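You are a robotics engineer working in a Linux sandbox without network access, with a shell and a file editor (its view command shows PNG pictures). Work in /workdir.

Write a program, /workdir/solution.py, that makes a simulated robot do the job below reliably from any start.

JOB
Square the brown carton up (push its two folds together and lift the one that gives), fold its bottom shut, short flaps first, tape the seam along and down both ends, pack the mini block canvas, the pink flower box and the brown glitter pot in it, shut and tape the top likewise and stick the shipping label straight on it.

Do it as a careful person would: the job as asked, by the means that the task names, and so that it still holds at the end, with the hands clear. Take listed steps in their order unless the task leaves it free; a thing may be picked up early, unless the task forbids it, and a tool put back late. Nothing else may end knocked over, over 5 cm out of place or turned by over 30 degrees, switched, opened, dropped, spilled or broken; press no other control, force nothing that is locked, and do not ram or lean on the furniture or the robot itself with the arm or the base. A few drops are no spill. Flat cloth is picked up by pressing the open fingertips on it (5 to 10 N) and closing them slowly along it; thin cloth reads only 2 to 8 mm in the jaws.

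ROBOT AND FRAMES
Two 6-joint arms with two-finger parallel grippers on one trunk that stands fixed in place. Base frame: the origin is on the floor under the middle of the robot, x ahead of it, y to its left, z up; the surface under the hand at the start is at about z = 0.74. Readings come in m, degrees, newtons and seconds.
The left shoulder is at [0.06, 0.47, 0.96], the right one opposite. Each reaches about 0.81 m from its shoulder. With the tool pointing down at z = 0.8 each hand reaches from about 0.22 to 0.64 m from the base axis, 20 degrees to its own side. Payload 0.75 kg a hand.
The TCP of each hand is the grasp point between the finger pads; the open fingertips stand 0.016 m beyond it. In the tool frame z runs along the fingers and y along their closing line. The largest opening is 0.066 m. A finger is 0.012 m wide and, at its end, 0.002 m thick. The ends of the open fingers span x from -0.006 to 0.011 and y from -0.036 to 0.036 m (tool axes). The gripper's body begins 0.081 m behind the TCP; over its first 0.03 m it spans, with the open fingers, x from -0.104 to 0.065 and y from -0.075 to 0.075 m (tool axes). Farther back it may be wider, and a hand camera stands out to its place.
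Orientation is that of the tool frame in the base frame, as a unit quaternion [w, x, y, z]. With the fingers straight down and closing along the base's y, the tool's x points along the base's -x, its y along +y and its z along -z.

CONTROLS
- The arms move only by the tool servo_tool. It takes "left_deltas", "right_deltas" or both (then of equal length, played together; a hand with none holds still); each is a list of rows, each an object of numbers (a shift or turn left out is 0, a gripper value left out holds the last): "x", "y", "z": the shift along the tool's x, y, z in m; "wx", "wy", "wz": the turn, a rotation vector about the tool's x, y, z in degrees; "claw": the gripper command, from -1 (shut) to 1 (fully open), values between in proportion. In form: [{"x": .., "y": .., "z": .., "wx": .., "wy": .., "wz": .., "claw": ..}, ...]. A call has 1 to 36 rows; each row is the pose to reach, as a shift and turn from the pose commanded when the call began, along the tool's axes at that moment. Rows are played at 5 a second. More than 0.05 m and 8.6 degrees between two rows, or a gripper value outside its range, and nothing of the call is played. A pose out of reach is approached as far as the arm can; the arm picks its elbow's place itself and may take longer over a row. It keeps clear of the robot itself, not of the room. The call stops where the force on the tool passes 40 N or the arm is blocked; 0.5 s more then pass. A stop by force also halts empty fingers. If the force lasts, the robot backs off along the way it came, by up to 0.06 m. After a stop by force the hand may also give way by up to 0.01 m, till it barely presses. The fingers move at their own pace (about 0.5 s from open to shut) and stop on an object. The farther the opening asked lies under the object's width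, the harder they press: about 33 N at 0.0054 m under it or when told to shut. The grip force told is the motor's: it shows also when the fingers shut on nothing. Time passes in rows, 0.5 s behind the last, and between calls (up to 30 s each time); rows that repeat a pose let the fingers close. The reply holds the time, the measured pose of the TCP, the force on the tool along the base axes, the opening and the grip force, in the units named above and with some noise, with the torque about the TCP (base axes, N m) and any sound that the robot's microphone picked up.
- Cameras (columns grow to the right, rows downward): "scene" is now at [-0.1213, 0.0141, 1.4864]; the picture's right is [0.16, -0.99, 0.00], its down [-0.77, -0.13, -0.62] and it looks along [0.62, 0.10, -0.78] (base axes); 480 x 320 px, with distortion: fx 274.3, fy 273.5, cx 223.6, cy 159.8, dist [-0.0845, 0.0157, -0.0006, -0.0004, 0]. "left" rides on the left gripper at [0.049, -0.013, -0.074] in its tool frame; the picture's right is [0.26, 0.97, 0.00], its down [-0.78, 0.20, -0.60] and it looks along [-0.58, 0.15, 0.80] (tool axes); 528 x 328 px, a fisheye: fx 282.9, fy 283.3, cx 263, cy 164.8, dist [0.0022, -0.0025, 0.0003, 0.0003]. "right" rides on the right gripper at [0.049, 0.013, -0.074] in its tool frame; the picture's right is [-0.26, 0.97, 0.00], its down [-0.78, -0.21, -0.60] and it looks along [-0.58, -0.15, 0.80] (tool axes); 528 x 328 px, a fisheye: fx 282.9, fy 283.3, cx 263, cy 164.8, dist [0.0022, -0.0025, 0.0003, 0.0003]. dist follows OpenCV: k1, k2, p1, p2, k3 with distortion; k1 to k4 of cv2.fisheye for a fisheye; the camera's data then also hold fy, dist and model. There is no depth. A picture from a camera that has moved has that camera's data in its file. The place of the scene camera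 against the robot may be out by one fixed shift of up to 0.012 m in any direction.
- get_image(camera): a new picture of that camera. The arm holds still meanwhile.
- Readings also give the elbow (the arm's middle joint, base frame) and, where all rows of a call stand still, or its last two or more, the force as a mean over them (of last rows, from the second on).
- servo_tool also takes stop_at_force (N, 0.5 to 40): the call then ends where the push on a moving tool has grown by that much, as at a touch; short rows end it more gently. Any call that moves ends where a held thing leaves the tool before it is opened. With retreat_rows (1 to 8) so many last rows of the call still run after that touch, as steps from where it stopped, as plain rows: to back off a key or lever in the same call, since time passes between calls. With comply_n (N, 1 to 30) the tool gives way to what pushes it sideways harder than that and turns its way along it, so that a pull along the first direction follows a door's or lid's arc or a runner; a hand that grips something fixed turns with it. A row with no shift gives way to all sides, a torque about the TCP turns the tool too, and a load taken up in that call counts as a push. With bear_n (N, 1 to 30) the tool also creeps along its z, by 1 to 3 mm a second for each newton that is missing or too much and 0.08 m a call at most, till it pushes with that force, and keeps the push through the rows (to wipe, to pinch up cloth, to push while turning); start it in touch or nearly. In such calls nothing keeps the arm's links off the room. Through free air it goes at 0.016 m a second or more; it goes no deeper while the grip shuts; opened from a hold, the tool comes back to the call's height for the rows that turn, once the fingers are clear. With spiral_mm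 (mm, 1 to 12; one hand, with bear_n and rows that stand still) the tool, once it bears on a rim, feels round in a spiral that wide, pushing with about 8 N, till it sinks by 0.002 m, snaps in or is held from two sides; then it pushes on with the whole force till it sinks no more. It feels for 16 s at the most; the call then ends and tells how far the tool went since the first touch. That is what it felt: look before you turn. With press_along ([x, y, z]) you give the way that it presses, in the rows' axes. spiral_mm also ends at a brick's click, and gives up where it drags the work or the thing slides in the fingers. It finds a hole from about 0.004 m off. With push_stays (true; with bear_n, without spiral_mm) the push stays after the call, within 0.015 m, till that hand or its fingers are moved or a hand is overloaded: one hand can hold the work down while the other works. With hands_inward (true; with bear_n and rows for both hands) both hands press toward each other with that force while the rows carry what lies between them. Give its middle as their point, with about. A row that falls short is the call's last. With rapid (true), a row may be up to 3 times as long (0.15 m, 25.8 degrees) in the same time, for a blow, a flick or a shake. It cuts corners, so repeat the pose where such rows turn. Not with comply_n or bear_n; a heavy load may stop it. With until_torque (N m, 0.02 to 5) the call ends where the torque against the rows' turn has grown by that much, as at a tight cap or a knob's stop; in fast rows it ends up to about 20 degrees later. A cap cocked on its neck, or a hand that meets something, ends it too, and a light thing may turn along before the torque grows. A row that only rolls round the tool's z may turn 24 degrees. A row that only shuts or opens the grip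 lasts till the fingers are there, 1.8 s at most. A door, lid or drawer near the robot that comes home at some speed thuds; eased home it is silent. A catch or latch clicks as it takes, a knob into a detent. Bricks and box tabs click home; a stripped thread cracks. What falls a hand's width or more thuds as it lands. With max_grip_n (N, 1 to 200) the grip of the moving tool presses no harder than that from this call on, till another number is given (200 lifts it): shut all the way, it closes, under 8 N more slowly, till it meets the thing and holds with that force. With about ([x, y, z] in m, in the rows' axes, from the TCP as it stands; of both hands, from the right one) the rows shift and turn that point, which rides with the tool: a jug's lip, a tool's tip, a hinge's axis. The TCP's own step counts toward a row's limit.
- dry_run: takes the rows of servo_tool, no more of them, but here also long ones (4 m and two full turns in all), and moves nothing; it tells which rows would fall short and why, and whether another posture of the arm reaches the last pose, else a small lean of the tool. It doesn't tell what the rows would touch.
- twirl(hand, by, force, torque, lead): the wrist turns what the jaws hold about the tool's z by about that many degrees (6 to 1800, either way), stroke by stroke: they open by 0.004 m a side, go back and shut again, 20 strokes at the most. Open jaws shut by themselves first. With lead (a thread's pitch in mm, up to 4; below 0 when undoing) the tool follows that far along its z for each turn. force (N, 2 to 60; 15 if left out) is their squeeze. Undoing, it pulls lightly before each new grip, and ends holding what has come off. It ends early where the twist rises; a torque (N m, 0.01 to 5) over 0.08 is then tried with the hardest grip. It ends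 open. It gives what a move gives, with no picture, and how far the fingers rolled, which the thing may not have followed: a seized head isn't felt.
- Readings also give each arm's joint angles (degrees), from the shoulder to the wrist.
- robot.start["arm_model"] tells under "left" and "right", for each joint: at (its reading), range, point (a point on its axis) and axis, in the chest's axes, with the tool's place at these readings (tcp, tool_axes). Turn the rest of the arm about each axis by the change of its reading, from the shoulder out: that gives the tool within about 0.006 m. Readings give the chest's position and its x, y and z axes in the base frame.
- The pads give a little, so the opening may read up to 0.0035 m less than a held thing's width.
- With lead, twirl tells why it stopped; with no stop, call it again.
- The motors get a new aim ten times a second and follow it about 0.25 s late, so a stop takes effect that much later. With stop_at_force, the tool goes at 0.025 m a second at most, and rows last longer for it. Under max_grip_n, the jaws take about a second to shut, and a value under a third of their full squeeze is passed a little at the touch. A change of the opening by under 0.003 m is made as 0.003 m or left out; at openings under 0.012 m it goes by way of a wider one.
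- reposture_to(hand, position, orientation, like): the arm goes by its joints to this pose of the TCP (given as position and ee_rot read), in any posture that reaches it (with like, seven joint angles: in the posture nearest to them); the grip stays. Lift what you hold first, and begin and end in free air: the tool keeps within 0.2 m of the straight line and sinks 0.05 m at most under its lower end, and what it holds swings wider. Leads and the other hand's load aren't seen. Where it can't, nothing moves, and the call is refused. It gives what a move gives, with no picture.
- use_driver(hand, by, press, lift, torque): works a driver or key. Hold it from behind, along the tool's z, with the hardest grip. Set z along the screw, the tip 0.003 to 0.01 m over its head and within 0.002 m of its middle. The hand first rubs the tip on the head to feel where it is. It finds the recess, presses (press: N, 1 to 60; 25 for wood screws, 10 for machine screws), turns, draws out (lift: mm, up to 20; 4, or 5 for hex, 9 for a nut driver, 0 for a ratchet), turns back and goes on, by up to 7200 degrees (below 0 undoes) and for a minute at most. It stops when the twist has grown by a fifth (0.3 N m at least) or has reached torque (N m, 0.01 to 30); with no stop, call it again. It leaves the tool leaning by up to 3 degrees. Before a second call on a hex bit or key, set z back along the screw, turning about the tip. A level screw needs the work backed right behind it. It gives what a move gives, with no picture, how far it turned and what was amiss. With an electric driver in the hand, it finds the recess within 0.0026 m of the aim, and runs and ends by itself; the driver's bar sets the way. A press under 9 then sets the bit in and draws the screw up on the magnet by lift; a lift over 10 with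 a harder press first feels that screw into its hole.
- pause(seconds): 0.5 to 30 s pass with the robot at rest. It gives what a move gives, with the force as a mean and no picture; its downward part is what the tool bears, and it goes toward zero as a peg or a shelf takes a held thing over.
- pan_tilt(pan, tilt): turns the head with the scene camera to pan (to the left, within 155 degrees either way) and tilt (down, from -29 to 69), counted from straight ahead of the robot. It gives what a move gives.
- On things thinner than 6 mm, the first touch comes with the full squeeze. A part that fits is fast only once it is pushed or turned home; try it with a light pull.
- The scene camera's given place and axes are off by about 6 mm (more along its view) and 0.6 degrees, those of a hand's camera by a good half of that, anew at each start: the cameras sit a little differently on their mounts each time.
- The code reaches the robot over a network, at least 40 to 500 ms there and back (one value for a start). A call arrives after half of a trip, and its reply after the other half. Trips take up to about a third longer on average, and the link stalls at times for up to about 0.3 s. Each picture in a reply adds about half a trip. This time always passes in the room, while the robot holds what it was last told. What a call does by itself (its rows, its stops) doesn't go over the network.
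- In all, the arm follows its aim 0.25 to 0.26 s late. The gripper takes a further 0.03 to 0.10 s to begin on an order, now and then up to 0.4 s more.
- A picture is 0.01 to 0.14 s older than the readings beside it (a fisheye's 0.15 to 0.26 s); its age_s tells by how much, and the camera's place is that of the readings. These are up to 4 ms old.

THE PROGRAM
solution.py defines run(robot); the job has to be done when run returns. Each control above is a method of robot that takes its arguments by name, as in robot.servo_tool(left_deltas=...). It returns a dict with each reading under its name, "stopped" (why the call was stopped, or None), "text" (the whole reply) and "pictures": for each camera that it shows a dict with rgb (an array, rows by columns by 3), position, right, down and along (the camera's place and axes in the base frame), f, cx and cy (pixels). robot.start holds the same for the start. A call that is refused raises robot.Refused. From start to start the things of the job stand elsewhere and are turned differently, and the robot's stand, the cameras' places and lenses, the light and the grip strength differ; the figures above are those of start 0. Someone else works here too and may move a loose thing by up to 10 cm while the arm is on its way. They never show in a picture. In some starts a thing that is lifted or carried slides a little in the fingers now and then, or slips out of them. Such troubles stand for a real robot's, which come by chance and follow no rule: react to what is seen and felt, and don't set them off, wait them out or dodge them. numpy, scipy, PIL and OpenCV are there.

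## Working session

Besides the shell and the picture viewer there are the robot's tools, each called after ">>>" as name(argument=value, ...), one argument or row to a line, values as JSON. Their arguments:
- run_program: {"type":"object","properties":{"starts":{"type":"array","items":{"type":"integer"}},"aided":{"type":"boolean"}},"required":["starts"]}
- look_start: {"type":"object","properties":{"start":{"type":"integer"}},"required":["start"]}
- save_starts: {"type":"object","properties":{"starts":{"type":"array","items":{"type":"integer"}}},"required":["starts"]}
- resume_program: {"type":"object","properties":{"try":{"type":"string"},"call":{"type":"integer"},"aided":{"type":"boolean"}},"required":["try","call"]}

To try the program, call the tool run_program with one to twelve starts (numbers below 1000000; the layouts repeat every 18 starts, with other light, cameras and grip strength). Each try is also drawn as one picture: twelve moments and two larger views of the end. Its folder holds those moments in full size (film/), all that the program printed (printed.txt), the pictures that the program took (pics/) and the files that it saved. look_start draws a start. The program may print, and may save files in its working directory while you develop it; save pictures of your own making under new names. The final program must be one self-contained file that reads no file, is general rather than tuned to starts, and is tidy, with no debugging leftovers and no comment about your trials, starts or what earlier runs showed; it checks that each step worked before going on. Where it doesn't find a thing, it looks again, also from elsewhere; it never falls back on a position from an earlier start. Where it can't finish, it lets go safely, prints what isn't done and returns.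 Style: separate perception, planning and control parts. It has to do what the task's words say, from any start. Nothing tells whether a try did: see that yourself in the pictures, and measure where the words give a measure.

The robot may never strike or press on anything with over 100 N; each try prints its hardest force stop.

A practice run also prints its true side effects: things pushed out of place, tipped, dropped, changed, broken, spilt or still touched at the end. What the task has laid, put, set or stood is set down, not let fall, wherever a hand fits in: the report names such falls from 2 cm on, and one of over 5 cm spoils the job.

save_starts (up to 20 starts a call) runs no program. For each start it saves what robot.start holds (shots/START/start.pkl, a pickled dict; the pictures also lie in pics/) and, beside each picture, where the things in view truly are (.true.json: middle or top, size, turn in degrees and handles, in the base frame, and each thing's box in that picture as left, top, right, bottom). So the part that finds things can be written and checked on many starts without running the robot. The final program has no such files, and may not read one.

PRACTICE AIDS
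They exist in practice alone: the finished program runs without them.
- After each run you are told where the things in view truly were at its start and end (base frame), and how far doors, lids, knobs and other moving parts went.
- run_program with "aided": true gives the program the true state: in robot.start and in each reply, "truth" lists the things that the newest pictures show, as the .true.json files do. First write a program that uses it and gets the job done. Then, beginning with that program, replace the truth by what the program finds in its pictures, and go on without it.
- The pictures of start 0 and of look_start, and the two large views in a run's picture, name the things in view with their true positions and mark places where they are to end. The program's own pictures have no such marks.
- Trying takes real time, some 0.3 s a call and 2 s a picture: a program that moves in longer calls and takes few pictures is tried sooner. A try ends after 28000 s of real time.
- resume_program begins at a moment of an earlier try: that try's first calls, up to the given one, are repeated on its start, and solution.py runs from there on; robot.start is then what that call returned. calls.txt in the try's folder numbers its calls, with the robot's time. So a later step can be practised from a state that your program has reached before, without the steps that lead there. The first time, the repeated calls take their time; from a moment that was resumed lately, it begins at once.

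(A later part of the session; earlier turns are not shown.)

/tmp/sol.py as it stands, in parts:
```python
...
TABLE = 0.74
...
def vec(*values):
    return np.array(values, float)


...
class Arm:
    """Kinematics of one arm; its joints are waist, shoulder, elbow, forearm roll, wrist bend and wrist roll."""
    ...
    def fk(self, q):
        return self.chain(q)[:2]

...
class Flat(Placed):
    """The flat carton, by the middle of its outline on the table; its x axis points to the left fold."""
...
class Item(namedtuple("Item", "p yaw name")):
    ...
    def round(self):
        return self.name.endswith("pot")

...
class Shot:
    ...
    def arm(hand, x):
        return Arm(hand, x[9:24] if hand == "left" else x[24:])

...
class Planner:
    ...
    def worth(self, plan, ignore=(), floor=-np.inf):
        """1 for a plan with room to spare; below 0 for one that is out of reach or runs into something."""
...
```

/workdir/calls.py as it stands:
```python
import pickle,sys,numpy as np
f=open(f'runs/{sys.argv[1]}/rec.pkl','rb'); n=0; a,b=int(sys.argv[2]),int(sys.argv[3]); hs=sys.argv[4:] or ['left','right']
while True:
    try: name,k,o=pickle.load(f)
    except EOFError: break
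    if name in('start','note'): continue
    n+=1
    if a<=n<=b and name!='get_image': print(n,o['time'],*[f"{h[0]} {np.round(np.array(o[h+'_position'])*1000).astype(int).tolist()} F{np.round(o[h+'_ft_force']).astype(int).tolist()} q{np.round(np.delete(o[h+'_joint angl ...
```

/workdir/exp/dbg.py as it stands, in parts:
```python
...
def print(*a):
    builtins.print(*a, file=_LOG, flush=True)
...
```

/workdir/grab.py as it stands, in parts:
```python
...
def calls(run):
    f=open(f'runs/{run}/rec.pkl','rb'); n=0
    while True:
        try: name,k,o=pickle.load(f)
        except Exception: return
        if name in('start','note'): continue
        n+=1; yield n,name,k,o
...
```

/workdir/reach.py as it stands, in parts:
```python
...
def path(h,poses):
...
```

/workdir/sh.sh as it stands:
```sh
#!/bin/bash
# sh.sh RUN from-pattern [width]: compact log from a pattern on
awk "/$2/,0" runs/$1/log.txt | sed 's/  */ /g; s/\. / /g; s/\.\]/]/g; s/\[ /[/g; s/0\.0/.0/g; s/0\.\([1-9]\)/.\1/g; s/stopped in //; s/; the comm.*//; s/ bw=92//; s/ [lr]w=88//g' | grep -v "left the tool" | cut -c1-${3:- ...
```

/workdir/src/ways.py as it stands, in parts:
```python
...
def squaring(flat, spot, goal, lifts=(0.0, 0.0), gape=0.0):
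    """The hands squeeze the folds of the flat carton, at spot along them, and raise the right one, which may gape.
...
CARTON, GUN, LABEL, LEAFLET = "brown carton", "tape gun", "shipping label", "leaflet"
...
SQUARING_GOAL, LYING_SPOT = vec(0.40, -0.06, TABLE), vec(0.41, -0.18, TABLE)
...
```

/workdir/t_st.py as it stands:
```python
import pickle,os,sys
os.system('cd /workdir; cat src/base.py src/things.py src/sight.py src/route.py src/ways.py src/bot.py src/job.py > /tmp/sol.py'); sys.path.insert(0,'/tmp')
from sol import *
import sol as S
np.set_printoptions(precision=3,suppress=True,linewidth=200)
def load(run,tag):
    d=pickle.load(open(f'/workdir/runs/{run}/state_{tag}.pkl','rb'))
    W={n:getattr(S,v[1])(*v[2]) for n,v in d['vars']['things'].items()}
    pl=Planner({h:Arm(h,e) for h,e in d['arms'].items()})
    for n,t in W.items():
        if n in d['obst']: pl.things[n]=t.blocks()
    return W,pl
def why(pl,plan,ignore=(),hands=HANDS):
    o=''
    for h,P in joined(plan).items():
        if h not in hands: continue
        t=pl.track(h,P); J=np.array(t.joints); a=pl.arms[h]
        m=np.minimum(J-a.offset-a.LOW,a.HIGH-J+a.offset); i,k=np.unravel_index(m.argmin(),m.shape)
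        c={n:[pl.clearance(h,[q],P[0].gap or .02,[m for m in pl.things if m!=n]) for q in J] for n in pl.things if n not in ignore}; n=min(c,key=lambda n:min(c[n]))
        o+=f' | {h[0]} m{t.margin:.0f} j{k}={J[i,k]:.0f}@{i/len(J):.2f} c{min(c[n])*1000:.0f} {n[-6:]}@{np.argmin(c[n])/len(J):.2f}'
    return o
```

```bash
cd /workdir; ./sh.sh 108_start8 "== square" 100 | grep -E "borne|carton|choose" | awk '/borne/{printf "%s ",$2; next} /carton/{k=$4 $5 $6 $7; sub(/s\..*/,"",k); if(k!=l) print k; l=k}' | head -20; echo; ./sh.sh 108_start15 "== pack_canvas" 130 | head -32
```

```text
[.439-.202]124
[.438-.2]124
33 33 -32 -32 31 31 -25 -25 [.409-.162]108
[.41-.162]108
19 19 -32 -32 29 29 -31 -31 [.411-.155]104
[.411-.156]104
[.412-.155]104
22 22 -42 -42 21 21 -9 [.412-.153]104
[.412-.154]104
[.413-.153]104
19 19 -40 -40 16 16 20 20 [.415-.149]102
[.415-.149]103
[.415-.149]102

== pack_canvas t=677 n=352
 see n=353 er box [.321 .189] -62 s.49 err[-6 4 0] -1
 see n=354 er pot [.443 .075] 0 s.82 err[-6 4 0] 0
 see n=355 canvas [.413 .193] -236 s.59 err[-6 4 0] 4
 see n=357 canvas* [.412 .193] -239 s.66 err[-7 4 0] 1
 see n=367 canvas [.334 .017] -180 s.67 err[-5 3 0] 0
 choose .87 [180, 12] 0s
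 see n=369 canvas* [.336 .015] -179 s.60 err[-3 1 0] 1
 see n=375 carton [.383 -.181] 97 s.61 err[-7 4 2] 1 tilt0 fBf=90 lBf=93 rBf=93
 !! call 378 STOP row 6 (right hand): the force on the tool passed its limit at 55 N (the readings are from after the
TROUBLE n=378 t=721 a hand was stopped (row 6 (right hand): the force on the tool passed its limit at 55 N (the readings are from 
 recovered n=384
 see n=385 carton [.294 -.036] 90 s.45 err[-24 -15 2] 27 tilt0 fBf=90 lBf=90
 inside {'teal': 31, 'pink': 2, 'orange': 5}
== pack_box t=747 n=388
 see n=389 er pot [.505 .145] 0 s.19 err[56 74 0] 0 MISS
 see n=390 er pot [.505 .145] 0 s.19 err[56 74 0] 0 MISS
 see n=392 er pot* [.444 .075] 0 s.80 err[-5 4 0] 0
 see n=394 er box [.321 .189] -63 s.52 err[-6 4 0] -2
TROUBLE n=394 t=752 there is no room to put the pink flower box
 recovered n=394
 see n=395 carton [.314 -.02 ] 65 s.82 err[-5 2 2] 1 tilt0 bBf=90 lBf=90
 inside {'teal': 23, 'pink': 2, 'orange': 5}
 see n=399 er pot [.504 .145] 0 s.19 err[55 74 0] 0 MISS
 see n=400 er pot [.506 .145] 0 s.19 err[57 74 0] 0 MISS
 see n=402 er pot* [.445 .074] 0 s.80 err[-4 3 0] 0
 see n=404 er box [.321 .189] -61 s.53 err[-6 4 0] 0
TROUBLE n=404 t=766 there is no room to put the pink flower box
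 recovered n=404
 see n=405 carton [.313 -.02 ] 65 s.82 err[-5 2 2] 1 tilt0 bBf=90 lBf=90
 inside {'teal': 24, 'pink': 2, 'orange': 5}
 see n=409 er pot [.507 .144] 0 s.19 err[58 73 0] 0 MISS
```

```bash
cd /workdir && cat > tl.sh <<'E'
#!/bin/bash
# compact tape log
for r in "$@"; do echo $r; ./sh.sh $r "== tape" 200 | grep -E "^ roll |^ tape \[|TP|^== tape" | awk '/^==/{print $2; next} /TP/{sub(/.*up/,"up"); sub(/ tilt.*/,""); buf=buf " TP " $0; next} /tape \[/{c++; sub(/ tape /,""); t=t $0; if(c%3==0) {print buf; print "     " t; buf="";t=""}; next} /\[-\.15 /{next} {sub(/.*-> \[/,""); sub(/\] \[[^]]*\]/,""); buf=buf "|" $0}' | sed 's/  */ /g;s/, rip/r/g;s/rip/r/g;s/snap/S/g;s/ |/|/g'; done
E
chmod +x tl.sh; ./tl.sh 108_start11; ./tl.sh 108_start4 108_start12 | cut -c1-130
```

```text
108_start11
tape
|-126 -1 -51|-116 1 -51|-109 5 -36 r|-107 6 -25|-106 5 -13 TP up[-0 -0] roller [-122 10 -13]|-55 -3 12 rr|95 -4 8 rrrr r|137 -3 -12 r|132 -1 -12|121 0 -0 r|123 -2 -4|124 -2 -8|122 -3 -18|136 -4 -11|127 -2 -11|104 0 -4 r|102 -1 -16|100 -1 -27|99 -2 -38|97 3 -35 S|-120 -1 63 
 [69 63 64 63 62 62 63 62 62 63 62][70 70 28 2 1 0 1 1 -1 0 0 0][81 82 59 52 51 51 51 51 -1 0 0 0]
|-125 -4 -52|-114 1 -50|-109 2 -37|-107 3 -24|-107 3 -13 TP up[0 -0] roller [-121 7 -12]|-54 -4 11 rr|95 -6 7 rrrr r|136 -6 -12 r|129 -3 -11|121 -3 -1 r|121 -3 -4|123 -2 -7|125 -2 -16|136 -7 -12|125 -5 -12|107 -3 -5 r|105 -4 -15 r|104 -4 -28|103 -4 -39 r|99 0 -36 S|-121 -4 62 
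 [68 65 63 63 63 61 61 62 62 63 63][66 65 38 30 29 28 27 29 27 2 -1 -1][82 82 52 52 51 50 48 45 0 0 0 1]
tape2
|-128 -4 -53|-113 -2 -53 r|-108 1 -40 r|-105 2 -29|-104 3 -15 r TP up[-0 0] roller [-121 10 -12]|-55 -4 8 rr|97 -6 4 rrrr r|137 -4 -13|135 -2 -13|98 7 1 r|96 6 -4 r|94 6 -14|93 6 -22 r|87 7 -20|81 8 -17 r|80 9 -15|78 9 -13|-121 -3 59 r, S
 [64 63 62 61 61 60 61 62 61 60 62][61 60 18 0 -1 -1 -1 0 25 25 25 22][70 70 57 43 43 43 41 42 38 36 37 33]
|-126 -4 -52|-114 -2 -52 r|-110 -1 -41|-107 0 -29 r|-107 2 -16 TP up[0 0] roller [-120 8 -12]|-55 -4 8 rr|97 -5 3 rrrr r|137 -4 -14 r|135 -3 -14|99 8 3 r|95 6 -2 r|93 4 -14|92 5 -23 r|84 7 -20|80 8 -17 r|79 9 -15|78 8 -13|-122 -2 61 r, S
 [64 63 65 62 62 61 61 61 62 60 63][61 59 25 0 1 0 0 0 27 25 24 23][68 69 55 43 42 42 41 40 37 36 36 33]
|-126 -13 -52|-113 -11 -52 r|-108 -9 -41 r|-106 -8 -28|-106 -7 -15 TP up[0 0] roller [-120 -1 -11]|-52 -14 8 rr|98 -15 4 S r|135 -13 -12|127 -12 -12|101 -6 3|97 -6 -1|95 -6 -12|95 -5 -25|135 -12 -12|126 -10 -13|108 -8 -5|105 -9 -16|104 -9 -29|104 -9 -39|99 -7 -36 S|-120 -10 61 
 [63 64 63 62 61 61 61 61 60 60 63][61 58 24 0 0 0 0 0 26 26 25 22][70 69 43 43 44 43 42 41 39 37 36 32]
108_start4
tape
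|-125 -4 -52|-117 -2 -52 r|-112 -0 -40|-112 0 -28 r|-111 0 -15 TP up[1 -0] roller [-122 11 -17]|-57 -6 12 rr|95 -6 8 rrrr r|138 -7
 [69 66 67 66 67 65 66 66 66 67 67][74 69 45 42 41 39 40 41 38 23 -1 -1][84 83 62 55 52 55 56 56 10 -1 0 0]
tape2
|-127 -9 -53|-114 -6 -53 r|-111 -5 -41|-111 -4 -29 r|-110 -1 -17 r TP up[0 0] roller [-121 9 -17]|-56 -9 11 rr|96 -8 8 rrrr r|136 
 [67 68 68 64 67 68 67 65 67 65 68][71 68 52 42 41 38 37 36 35 24 23 22][80 76 51 52 51 48 48 46 45 39 37 36]
108_start12
tape
|-124 1 -52|-115 5 -51|-108 8 -39|-107 8 -27 r|-107 8 -15 TP up[-0 0] roller [-120 8 -15]|-57 1 11 rr|94 1 7 rrrr r|138 0 -15 r|13
 [67 62 63 65 64 65 64 64 62 64 64][71 68 61 40 38 35 32 32 29 0 1 1][85 86 73 62 61 16 -1 0 -1 -2 0 0]
tape2
|-127 -2 -55|-113 0 -54|-107 1 -42 r|-107 4 -28|-106 3 -17 r TP up[0 0] roller [-122 6 -14]|-57 -1 9 rr|94 -2 5 rrrr r|135 -3 -15 
 [64 64 61 64 65 63 62 63 65 60 62][64 64 41 40 39 34 37 33 29 20 20 18][84 80 82 55 53 50 49 48 48 42 0 -1]
```

```bash
cd /workdir && cat > t_x.py <<'E'
from t_st import *
import glob
o=''
for f in sorted(glob.glob('runs/10[2-8]_start*/state_open.pkl')):
    run=f.split('/')[1]
    try: W,pl=load(run,'open'); W0,_=load(run,'square')
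    except Exception: continue
    o+=f" {run.replace('_start','/')}:{W0[CARTON].yaw:.0f}>{W[CARTON].yaw:.0f}{'' if os.path.exists(f.replace('open','turn_up_bottom')) else 'X'}"
print(o)
W,pl=load('108_start8','open'); c=W[CARTON]
for x in (.415,.39,.37):
  for y in (-.15,-.13,-.11):
    print(x,y,[round(pl.worth(squaring(Flat(vec(x,y,TABLE),yaw),sp,SQUARING_GOAL),('table',CARTON)),1) for yaw in (103,108) for sp in (0,.03,-.03)],why(pl,squaring(Flat(vec(x,y,TABLE),103),0,SQUARING_GOAL),('table',CARTON)))
E
python3 t_x.py; python3 calls.py 108_start15 370 384 right | cut -c1-110; python3 t_gun.py 108_start11 | cut -c1-250;  ./sh.sh 108_start11 "== tape2" 90 | grep -E "carton|slip" | head -14
```

```text
 102/0:94>94 102/1:86>86 104/0:94>94 104/3:91>90 105/0:94>94 105/2:88>87 105/3:91>90 105/4:92>98X 106/4:92>86 106/5:85>84 106/6:90>91 106/7:83>82 106/8:125>122X 106/9:90>90 107/10:91>86 107/12:79>80 107/14:71>78 107/4:92>86 107/5:85>85 107/8:125>107X 108/11:89>90 108/12:79>82 108/15:106>93 108/16:101>88 108/4:91>88 108/8:125>102X
0.415 -0.15 [np.float64(-1.0), np.float64(-1.0), np.float64(-1.0), np.float64(-1.0), np.float64(-1.0), np.float64(-1.0)]  | l m17 j1=53@0.62 c8 er box@0.08 | r m32 j1=39@0.05 c-12 pe gun@0.07
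0.415 -0.13 [np.float64(-1.0), np.float64(-0.9), np.float64(-1.0), np.float64(-1.0), np.float64(-1.0), np.float64(-0.9)]  | l m17 j1=53@0.62 c7 er box@0.10 | r m31 j1=39@0.05 c-12 pe gun@0.07
0.415 -0.11 [np.float64(-0.2), np.float64(-0.2), np.float64(-0.1), np.float64(-0.2), np.float64(-0.3), np.float64(0.3)]  | l m17 j1=53@0.62 c7 er box@0.10 | r m31 j1=39@0.07 c-2 pe gun@0.05
0.39 -0.15 [np.float64(-1.0), np.float64(-0.4), np.float64(-1.0), np.float64(-1.0), np.float64(-0.9), np.float64(-1.0)]  | l m17 j1=53@0.62 c8 er box@0.10 | r m34 j1=36@0.05 c-12 pe gun@0.07
0.39 -0.13 [np.float64(-0.9), np.float64(0.1), np.float64(-0.9), np.float64(-0.9), np.float64(-0.9), np.float64(-0.9)]  | l m17 j1=53@0.62 c7 er box@0.10 | r m34 j1=36@0.07 c-11 pe gun@0.05
0.39 -0.11 [np.float64(0.3), np.float64(0.6), np.float64(0.1), np.float64(0.1), np.float64(0.3), np.float64(0.5)]  | l m17 j1=53@0.62 c7 er box@0.10 | r m34 j1=36@0.07 c3 pe gun@0.05
0.37 -0.15 [np.float64(-0.9), 1.0, np.float64(-1.0), np.float64(-1.0), np.float64(-0.9), np.float64(-1.0)]  | l m17 j1=53@0.62 c12 er box@0.08 | r m37 j1=34@0.05 c-11 pe gun@0.05
0.37 -0.13 [np.float64(0.4), 1.0, np.float64(-0.9), np.float64(-0.7), np.float64(-0.2), np.float64(-0.6)]  | l m17 j1=53@0.62 c7 er box@0.10 | r m37 j1=34@0.07 c4 pe gun@0.05
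0.37 -0.11 [np.float64(0.5), 1.0, np.float64(0.5), np.float64(0.6), np.float64(-0.2), np.float64(0.6)]  | l m17 j1=53@0.62 c7 er box@0.10 | r m36 j1=34@0.07 c6 pe gun@0.05
370 704.8 r [338 9 800] F[-7 -12 4] q[63 48 66 -10 62 69] g66 
371 706.3 r [337 9 764] F[-4 -8 2] q[63 51 67 -11 58 70] g66 
372 709.1 r [337 8 763] F[-3 -6 3] q[63 52 66 -11 58 70] g52 
373 710.5 r [338 10 805] F[2 2 -8] q[63 47 66 -10 63 69] g52 
374 712.5 r [337 10 992] F[-9 -18 -7] q[63 40 42 -8 92 63] g52 
376 717.1 r [347 -191 998] F[-10 -6 -4] q[33 18 82 24 96 -61] g52 
377 719.6 r [349 -189 862] F[1 1 4] q[33 28 94 24 76 -70] g52 
378 721.4 r [360 -188 846] F[-2 -1 -1] q[31 30 95 26 72 -70] g52 stopped in row 6 (righ
379 726.0 r [336 11 808] F[-6 -13 1] q[63 47 65 -10 63 68] g52 
380 727.8 r [335 12 770] F[-4 -6 14] q[63 51 66 -10 58 70] g53 
381 730.2 r [335 12 770] F[2 2 0] q[63 51 66 -10 58 70] g66 
382 731.6 r [335 12 832] F[1 2 -7] q[63 45 64 -10 66 68] g66 
383 733.5 r [328 11 922] F[1 3 -6] q[64 39 58 -9 78 66] g66 
384 738.1 r [319 -498 1019] F[7 0 4] q[-10 -31 129 5 63 -10] g66 
8/11 | g[1 3 6] r[8 9 6] | g[1 5 6] r[3 7 5] | g[2 4 8] r[10 8 8] | g[1 6 8] r[1 8 7] | g[2 -2 8] r[9 2 8] | g[2 1 8] r[-1 7 9] | g[1 -2 10] r[9 3 10]
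 see n=582 carton [.384 -.196] 112 s.90 err[1 6 2] -0 tilt0 bBf=90 btf=52 fBf=90 ftf=48 lt
 see n=583 carton [.384 -.195] 112 s.90 err[2 6 2] -0 tilt0 bBf=90 btf=52 fBf=90 ftf=48 lt
 see n=585 carton [.384 -.196] 112 s.78 err[1 6 2] 0 tilt0 bBf=90 btf=52 fBf=90 ftf=48 lBf
 gun slip [-8 1 2] 6 true lean 2 [-15 -3 -6]
 see n=598 carton [.384 -.197] 112 s.68 err[1 5 2] 0 tilt0 bBf=90 btf=90 ftf=90 lBf=90 ltf
 gun slip [-5 1 -1] 6 true lean 1 [-5 3 5]
 gun slip [-6 2 -2] 3 true lean 2 [-4 7 2]
 gun slip [-5 2 1] 3 true lean 2 [-10 -4 -6]
 see n=642 carton [.384 -.196] 112 s.91 err[1 7 2] -0 tilt0 bBf=90 btf=90 ftf=90 ltf=98 rB
 see n=652 carton [.384 -.196] 112 s.91 err[1 6 2] 0 tilt0 btf=90 ftf=90 ltf=98 rBf=90 rtf
 see n=653 carton [.384 -.196] 112 s.91 err[1 6 2] -0 tilt0 btf=90 ftf=90 ltf=98 rBf=90 rt
 see n=655 carton [.384 -.196] 113 s.79 err[1 6 2] 0 tilt0 btf=90 ftf=90 ltf=98 rBf=90 rtf
 gun slip [-10 0 2] 3 true lean 1 [-19 -3 -6]
 see n=668 carton [.385 -.198] 112 s.68 err[2 5 2] -0 tilt0 bBf=90 btf=90 ftf=90 ltf=98 rB
```

```bash
cd /workdir && cat > t_x.py <<'E'
from t_gun import *
import re
for run in sys.argv[1:]:
    st=pickle.load(open(f'runs/{run}/state_square.pkl','rb')); arm=Arm('right',st['arms']['right']); now={}; o=run
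    from grab import calls
    for n,name,k,r in calls(run):
        now.update(r)
        if name=='get_image' and k['camera']=='scene' and .018<now['right_finger_gap']<.03 and now['right_position'][2]>.93:
            T={t['name']:t for t in r['truth']}; g=T.get('red tape gun')
            if not g: continue
            p,R=arm.fk(vec(*now['right_joint angles'])[[0,1,3,4,5,6]]+arm.offset); d=R.T@(np.array(g['centre'])-g['handles'][0])
            o+=f" | {n} {math.degrees(math.atan2(d[2],-d[0]))-35:.1f} f{now['right_finger_force']:.0f}"
    print(o)
E
python3 t_x.py 108_start11 108_start12 108_start4 108_start16 108_start15 | cut -c1-260; ./tl.sh 108_start16 108_start15 108_start4 108_start12 | cut -d'|' -f9- | grep -v "^tape" | cut -c1-220
```

```text
108_start11 | 221 2.1 f22 | 222 2.1 f22 | 229 1.2 f22 | 235 0.7 f22 | 294 1.8 f22 | 295 1.8 f22 | 302 1.4 f22 | 308 0.6 f22 | 602 1.3 f22 | 603 1.3 f22 | 610 4.1 f22 | 616 2.0 f22 | 672 1.6 f22 | 673 1.6 f22 | 680 4.1 f22 | 686 1.3 f22 | 742 1.8 f22 | 743 1.8 
108_start12 | 250 0.7 f20 | 251 0.7 f20 | 258 -0.0 f20 | 264 -0.5 f20 | 560 1.2 f20 | 561 1.2 f20 | 568 1.8 f20 | 574 0.1 f20
108_start4 | 257 1.2 f27 | 258 1.2 f27 | 265 0.9 f27 | 271 0.1 f27 | 562 2.6 f27 | 563 2.6 f27 | 570 2.7 f27 | 576 -0.2 f27
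108_start16 | 338 2.2 f33 | 339 2.2 f33 | 346 0.0 f33 | 352 0.2 f32 | 653 2.2 f33 | 654 2.2 f33 | 661 3.3 f34 | 667 2.7 f33
108_start15 | 245 0.9 f33 | 246 0.9 f33 | 253 1.4 f33 | 259 -0.2 f33
108_start16
136 -5 -13|127 -2 -13|115 -2 -8 r|113 -3 -19 r|114 -2 -31|114 -2 -43 r|106 1 -37|100 1 -34|101 1 -33 S|-118 -1 62 
 [67 68 64 63 64 65 61 65 66 63 62][67 63 37 34 30 29 26 27 28 -1 -1 -2][77 77 53 56 56 60 60 63 61 5 0 0]
134 -4 -14 r|126 -3 -14|124 -4 -12 r|123 -4 -22|123 -5 -34 r|123 -5 -44 r|120 -5 -42|119 -4 -39|120 -3 -38 r, S|-121 -2 61 
 [66 66 62 65 61 65 65 65 66 65 66][55 53 31 29 28 27 26 26 26 25 24 21][79 74 51 48 46 45 43 42 40 37 35 33]
108_start15
134 -6 -14 r|126 -3 -13|120 -4 -9 r|118 -3 -19|117 -4 -33 r|117 -3 -43|133 -6 -13|124 -3 -14|113 -3 -6 r|111 -4 -17|110 -3 -29 r|110 -3 -40|104 0 -38|104 -0 -38 S|-120 -5 62 
 [66 64 63 60 61 60 61 60 61 63 62][73 67 41 38 35 35 37 33 32 0 -1 -2][89 89 85 64 64 62 61 57 49 0 0 1]
108_start4
138 -7 -14 r|133 -7 -16 r|120 -2 -11 r|118 -3 -24|118 -3 -35|118 -3 -47|135 -8 -15|124 -6 -15|116 -4 -9|115 -5 -21|114 -4 -37 r|114 -5 -45|110 -2 -43|109 -2 -41 S|-120 -3 61 
 [69 66 67 66 67 65 66 66 66 67 67][74 69 45 42 41 39 40 41 38 23 -1 -1][84 83 62 55 52 55 56 56 10 -1 0 0]
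136 -9 -12 r|131 -6 -14|117 -5 -9 r|115 -5 -22 r|114 -5 -34 r|113 -5 -44 Sr|105 -3 -40 S|-119 -5 60 
 [67 68 68 64 67 68 67 65 67 65 68][71 68 52 42 41 38 37 36 35 24 23 22][80 76 51 52 51 48 48 46 45 39 37 36]
108_start12
138 0 -15 r|130 1 -18|111 8 -9 r|110 7 -21|110 7 -34|110 7 -45|136 0 -13|125 3 -14|110 6 -10|106 6 -20 r|106 6 -29|106 6 -39|101 7 -39 S|-120 4 60 
 [67 62 63 65 64 65 64 64 62 64 64][71 68 61 40 38 35 32 32 29 0 1 1][85 86 73 62 61 16 -1 0 -1 -2 0 0]
135 -3 -15 r|128 -0 -16|109 4 -9 r|109 3 -22|109 3 -34|108 4 -48|133 -1 -15|124 -0 -15|107 2 -8 r|105 1 -22 r|104 1 -32|104 2 -43|99 5 -39 S|-121 1 59 
 [64 64 61 64 65 63 62 63 65 60 62][64 64 41 40 39 34 37 33 29 20 20 18][84 80 82 55 53 50 49 48 48 42 0 -1]
```

```bash
cd /workdir && for r in 11 12 4 16 15; do ./sh.sh 108_start$r "== tape" 200 | awk '/see n.*carton/{c=$4 $5 $6 $7 $8 $9 $10} /roll \[-.126 -.018/{r=$0; sub(/.*-> /,"",r); sub(/\].*/,"",r)} /gun slip/{g=$0; sub(/true.*/,"",g)} /TP/{sub(/ [a-z]tf.*/,""); print c, g, r, $0}' | cut -c1-170; done
```

```text
[.388-.197]114s.68err[66-1]  gun slip [-6 2 -1] 0  [-106 5 -13  TP box [383 -202 876] yaw113.5 up[-0 -0] roller [-122 10 -13] tilt74 |d|95 
[.391-.203]116s.69err[66-1]  gun slip [-7 1 -1] 4  [-107 3 -13  TP box [386 -209 876] yaw115.3 up[0 -0] roller [-121 7 -12] tilt74 |d|95 
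[.384-.197]112s.68err[152]  gun slip [-5 1 -1] 6  [-104 3 -15  TP box [383 -202 797] yaw111.8 up[-0 0] roller [-121 10 -12] tilt72 |d|95
[.385-.198]112s.68err[252]  gun slip [-7 1 -1] 3  [-107 2 -16  TP box [383 -202 797] yaw112.3 up[0 0] roller [-120 8 -12] tilt74 |d|95
[.386-.199]112s.68err[252]  gun slip [-5 1 -1] 4  [-106 -7 -15  TP box [384 -203 797] yaw112.3 up[0 0] roller [-120 -1 -11] tilt73 |d|95
[.404-.186]110s.71err[32-1]  gun slip [2 0 -1] 0  [-107 8 -15  TP box [401 -188 876] yaw11.5 up[-0 0] roller [-120 8 -15] tilt75 |d|95 
[.381-.199]113s.59err[-312]  gun slip [2 0 -1] -1  [-106 3 -17  TP box [384 -200 797] yaw112.1 up[0 0] roller [-122 6 -14] tilt73 |d|95
[.386-.195]113s.67err[06-1]  gun slip [-3 0 0] 0  [-111 0 -15  TP box [385 -199 877] yaw113.9 up[1 -0] roller [-122 11 -17] tilt77 |d|95 
[.384-.194]114s.62err[-932]  gun slip [-6 0 0] 6  [-110 -1 -17  TP box [392 -198 797] yaw113.1 up[0 0] roller [-121 9 -17] tilt74 |d|95
[.38-.199]114s.65err[1-1-1]  gun slip [12 -0 0] 0  [-116 4 -15  TP box [379 -197 876] yaw114.0 up[-0 0] roller [-123 5 -10] tilt73 |d|96 
[.383-.18]111s.68err[-3-3  gun slip [12 -0 0] 4  [-110 1 -17  TP box [386 -178 797] yaw112.6 up[-0 0] roller [-122 6 -9] tilt73 |d|95
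[.381-.2]114s.68err[-11  gun slip [-1 0 -1] 0  [-118 1 -14  TP box [383 -201 876] yaw113.3 up[-0 0] roller [-121 7 -15] tilt76 |d|95 
```

```bash
cd /workdir && for r in 108_start12 108_start16; do ./sh.sh $r "== look" 125 | grep -B4 -A3 TROUBLE | grep -v "^--" | head -18; done; python3 calls.py 108_start16 $(grep -B2 "long flaps do not" runs/108_start16/log.txt | head -1 | sed 's/.*n=\([0-9]*\).*/\1/') 999 | head -8 | sed 's/ q\[[^]]*\]//g' | cut -c1-110
```

```text
 choose .62 [np.float64(15.0), 12] 0s
 see n=419 er pot* [.33 .013] 0 s.73 err[-0 0 0] 0
 see n=426 er pot [.38 -.003] 0 s.74 err[-1 2 0] 0
 choose -1.25 [np.float64(15.0), 12] 0s
TROUBLE n=426 t=812 the hands have no room or no reach for it
 recovered n=426
 see n=427 carton [.379 -.185] 98 s.84 err[-5 3 2] 2 tilt0 rBf=90
 inside {'teal': 6, 'pink': 17, 'orange': 2}
== take_label t=1181 n=612
 see n=613 carton [.382 -.197] 112 s.83 err[-3 3 2] 0 tilt0 btf=90 ftf=90 ltf=94 rtf=94
 see n=614 label [.628 .062] 15 s.82 err[1 4 0] 1
 see n=616 label [.629 .063] 15 s.71 err[2 5 0] 1
TROUBLE n=617 t=1187 the left hand does not reach [.58 .05 .82]
 recovered n=619
 see n=620 carton [.37 -.201] 117 s.80 err[-2 3 2] -1 tilt0 btf=90 ftf=90 ltf=94 rtf=94
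 see n=621 label [.628 .062] 15 s.82 err[1 4 0] 1
 see n=623 label [.629 .063] 15 s.71 err[2 5 0] 1
TROUBLE n=624 t=1198 the left hand does not reach [.58 .05 .82]
 see n=185 carton [.393 -.177] 100 s.81 err[2 -3 -1] -1 tilt0 bw=93 lBf=60 lw=87 rBf=47 rw=87
 see n=191 carton [.408 -.251] 98 s.75 err[1 -4 -1] -1 tilt0 lBf=56 rBf=75
 see n=193 carton [.408 -.25 ] 99 s.75 err[1 -3 -1] -1 tilt0 lBf=56 rBf=75
 see n=201 carton [.41 -.241] 98 s.82 err[2 -4 -1] -1 tilt0 bw=93 lBf=114 rBf=75 rw=87
TROUBLE n=202 t=398 a short flap does not stay folded
 recovered n=202
 see n=203 carton [.41 -.24] 98 s.82 err[2 -3 -1] -1 tilt0 bw=93 lBf=114 rBf=75 rw=87
 see n=204 carton [.41 -.24] 98 s.82 err[2 -3 -1] -1 tilt0 bw=93 lBf=114 rBf=75 rw=87
 recognised n=251 bottom [.38 -.2 ] 115 a90 err[2 -5 -1] 0 tilt0 lBf=96 rBf=97
 see n=252 carton [.38 -.199] 115 s.85 err[2 -4 -1] 0 tilt0 lBf=96 rBf=97
 see n=255 carton [.38 -.2 ] 115 s.67 err[2 -5 -1] 0 tilt0 lBf=96 rBf=97
 see n=265 carton [.402 -.18 ] 111 s.78 err[-0 -3 -1] 0 tilt0 bBf=47 fBf=52 lBf=96 rBf=97
TROUBLE n=265 t=530 the long flaps do not give
 recovered n=265
 see n=266 carton [.402 -.179] 111 s.78 err[-0 -3 -1] 0 tilt0 bBf=47 fBf=52 lBf=96 rBf=97
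 see n=267 carton [.402 -.18 ] 111 s.78 err[-0 -3 -1] 0 tilt0 bBf=47 fBf=52 lBf=96 rBf=97
256 504.5 l [464 -83 988] F[-14 12 1] g0 r [259 -216 994] F[0 2 5] g66 
257 506.0 l [448 -93 989] F[18 -14 -4] g0 r [271 -213 993] F[-4 -7 1] g66 
258 511.6 l [452 -88 990] F[8 -5 0] g0 r [336 -165 954] F[-2 -2 15] g65 
259 512.9 l [454 -87 1012] F[1 -2 -6] g0 r [337 -165 954] F[-6 -4 16] g66 
260 517.9 l [372 -130 959] F[-8 7 11] g0 r [337 -165 954] F[-5 -6 14] g66 
261 521.8 l [413 -108 1009] F[-4 5 0] g0 r [299 -192 997] F[5 9 1] g66 
262 523.5 l [412 -52 1086] F[13 -13 -1] g0 r [301 -245 1072] F[1 1 -5] g66 
263 527.2 l [296 304 999] F[6 -5 2] g0 r [301 -245 1072] F[0 1 -5] g66 Traceback (most recent call last):
  File "/workdir/calls.py", line 8, in <module>
    if a<=n<=b and name!='get_image': print(n,o['time'],*[f"{h[0]} {np.round(np.array(o[h+'_position'])*1000).astype(int).tolist()} F{np.round(o[h+'_ft_force']).astype(int).tolist()} q{np.round(np.delete(o[h+'_joint angles'],2)).astype(int).tolist()} g{o[h+'_finger_gap']*1000:.0f}".replace(', ',' ') for h in hs],(o['stopped'] or '')[:22],*[l for l in o['text'].splitlines() if l.startswith('heard')])
                                      ~~~~~^^^^^^^^^^^^^^^^^^^^^^^^^^^^^^^^^^^^^^^^^^^^^^^^^^^^^^^^^^^^^^^^^^^^^^^^^^^^^^^^^^^^^^^^^^^^^^^^^^^^^^^^^^^^^^^^^^^^^^^^^^^^^^^^^^^^^^^^^^^^^^^^^^^^^^^^^^^^^^^^^^^^^^^^^^^^^^^^^^^^^^^^^^^^^^^^^^^^^^^^^^^^^^^^^^^^^^^^^^^^^^^^^^^^^^^^^^^^^^^^^^^^^^^^^^^^^^^^^^^^^^^^^^^^^^^^^^^^^^^^^^^^^^^^^^^^^^^^^^^^^^^^^^^^^^^^^^^^^^^^^^^^^^^^^^^^^^^^^^^^^^^^^^^^^^^^^^^^^^^
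BrokenPipeError: [Errno 32] Broken pipe
```

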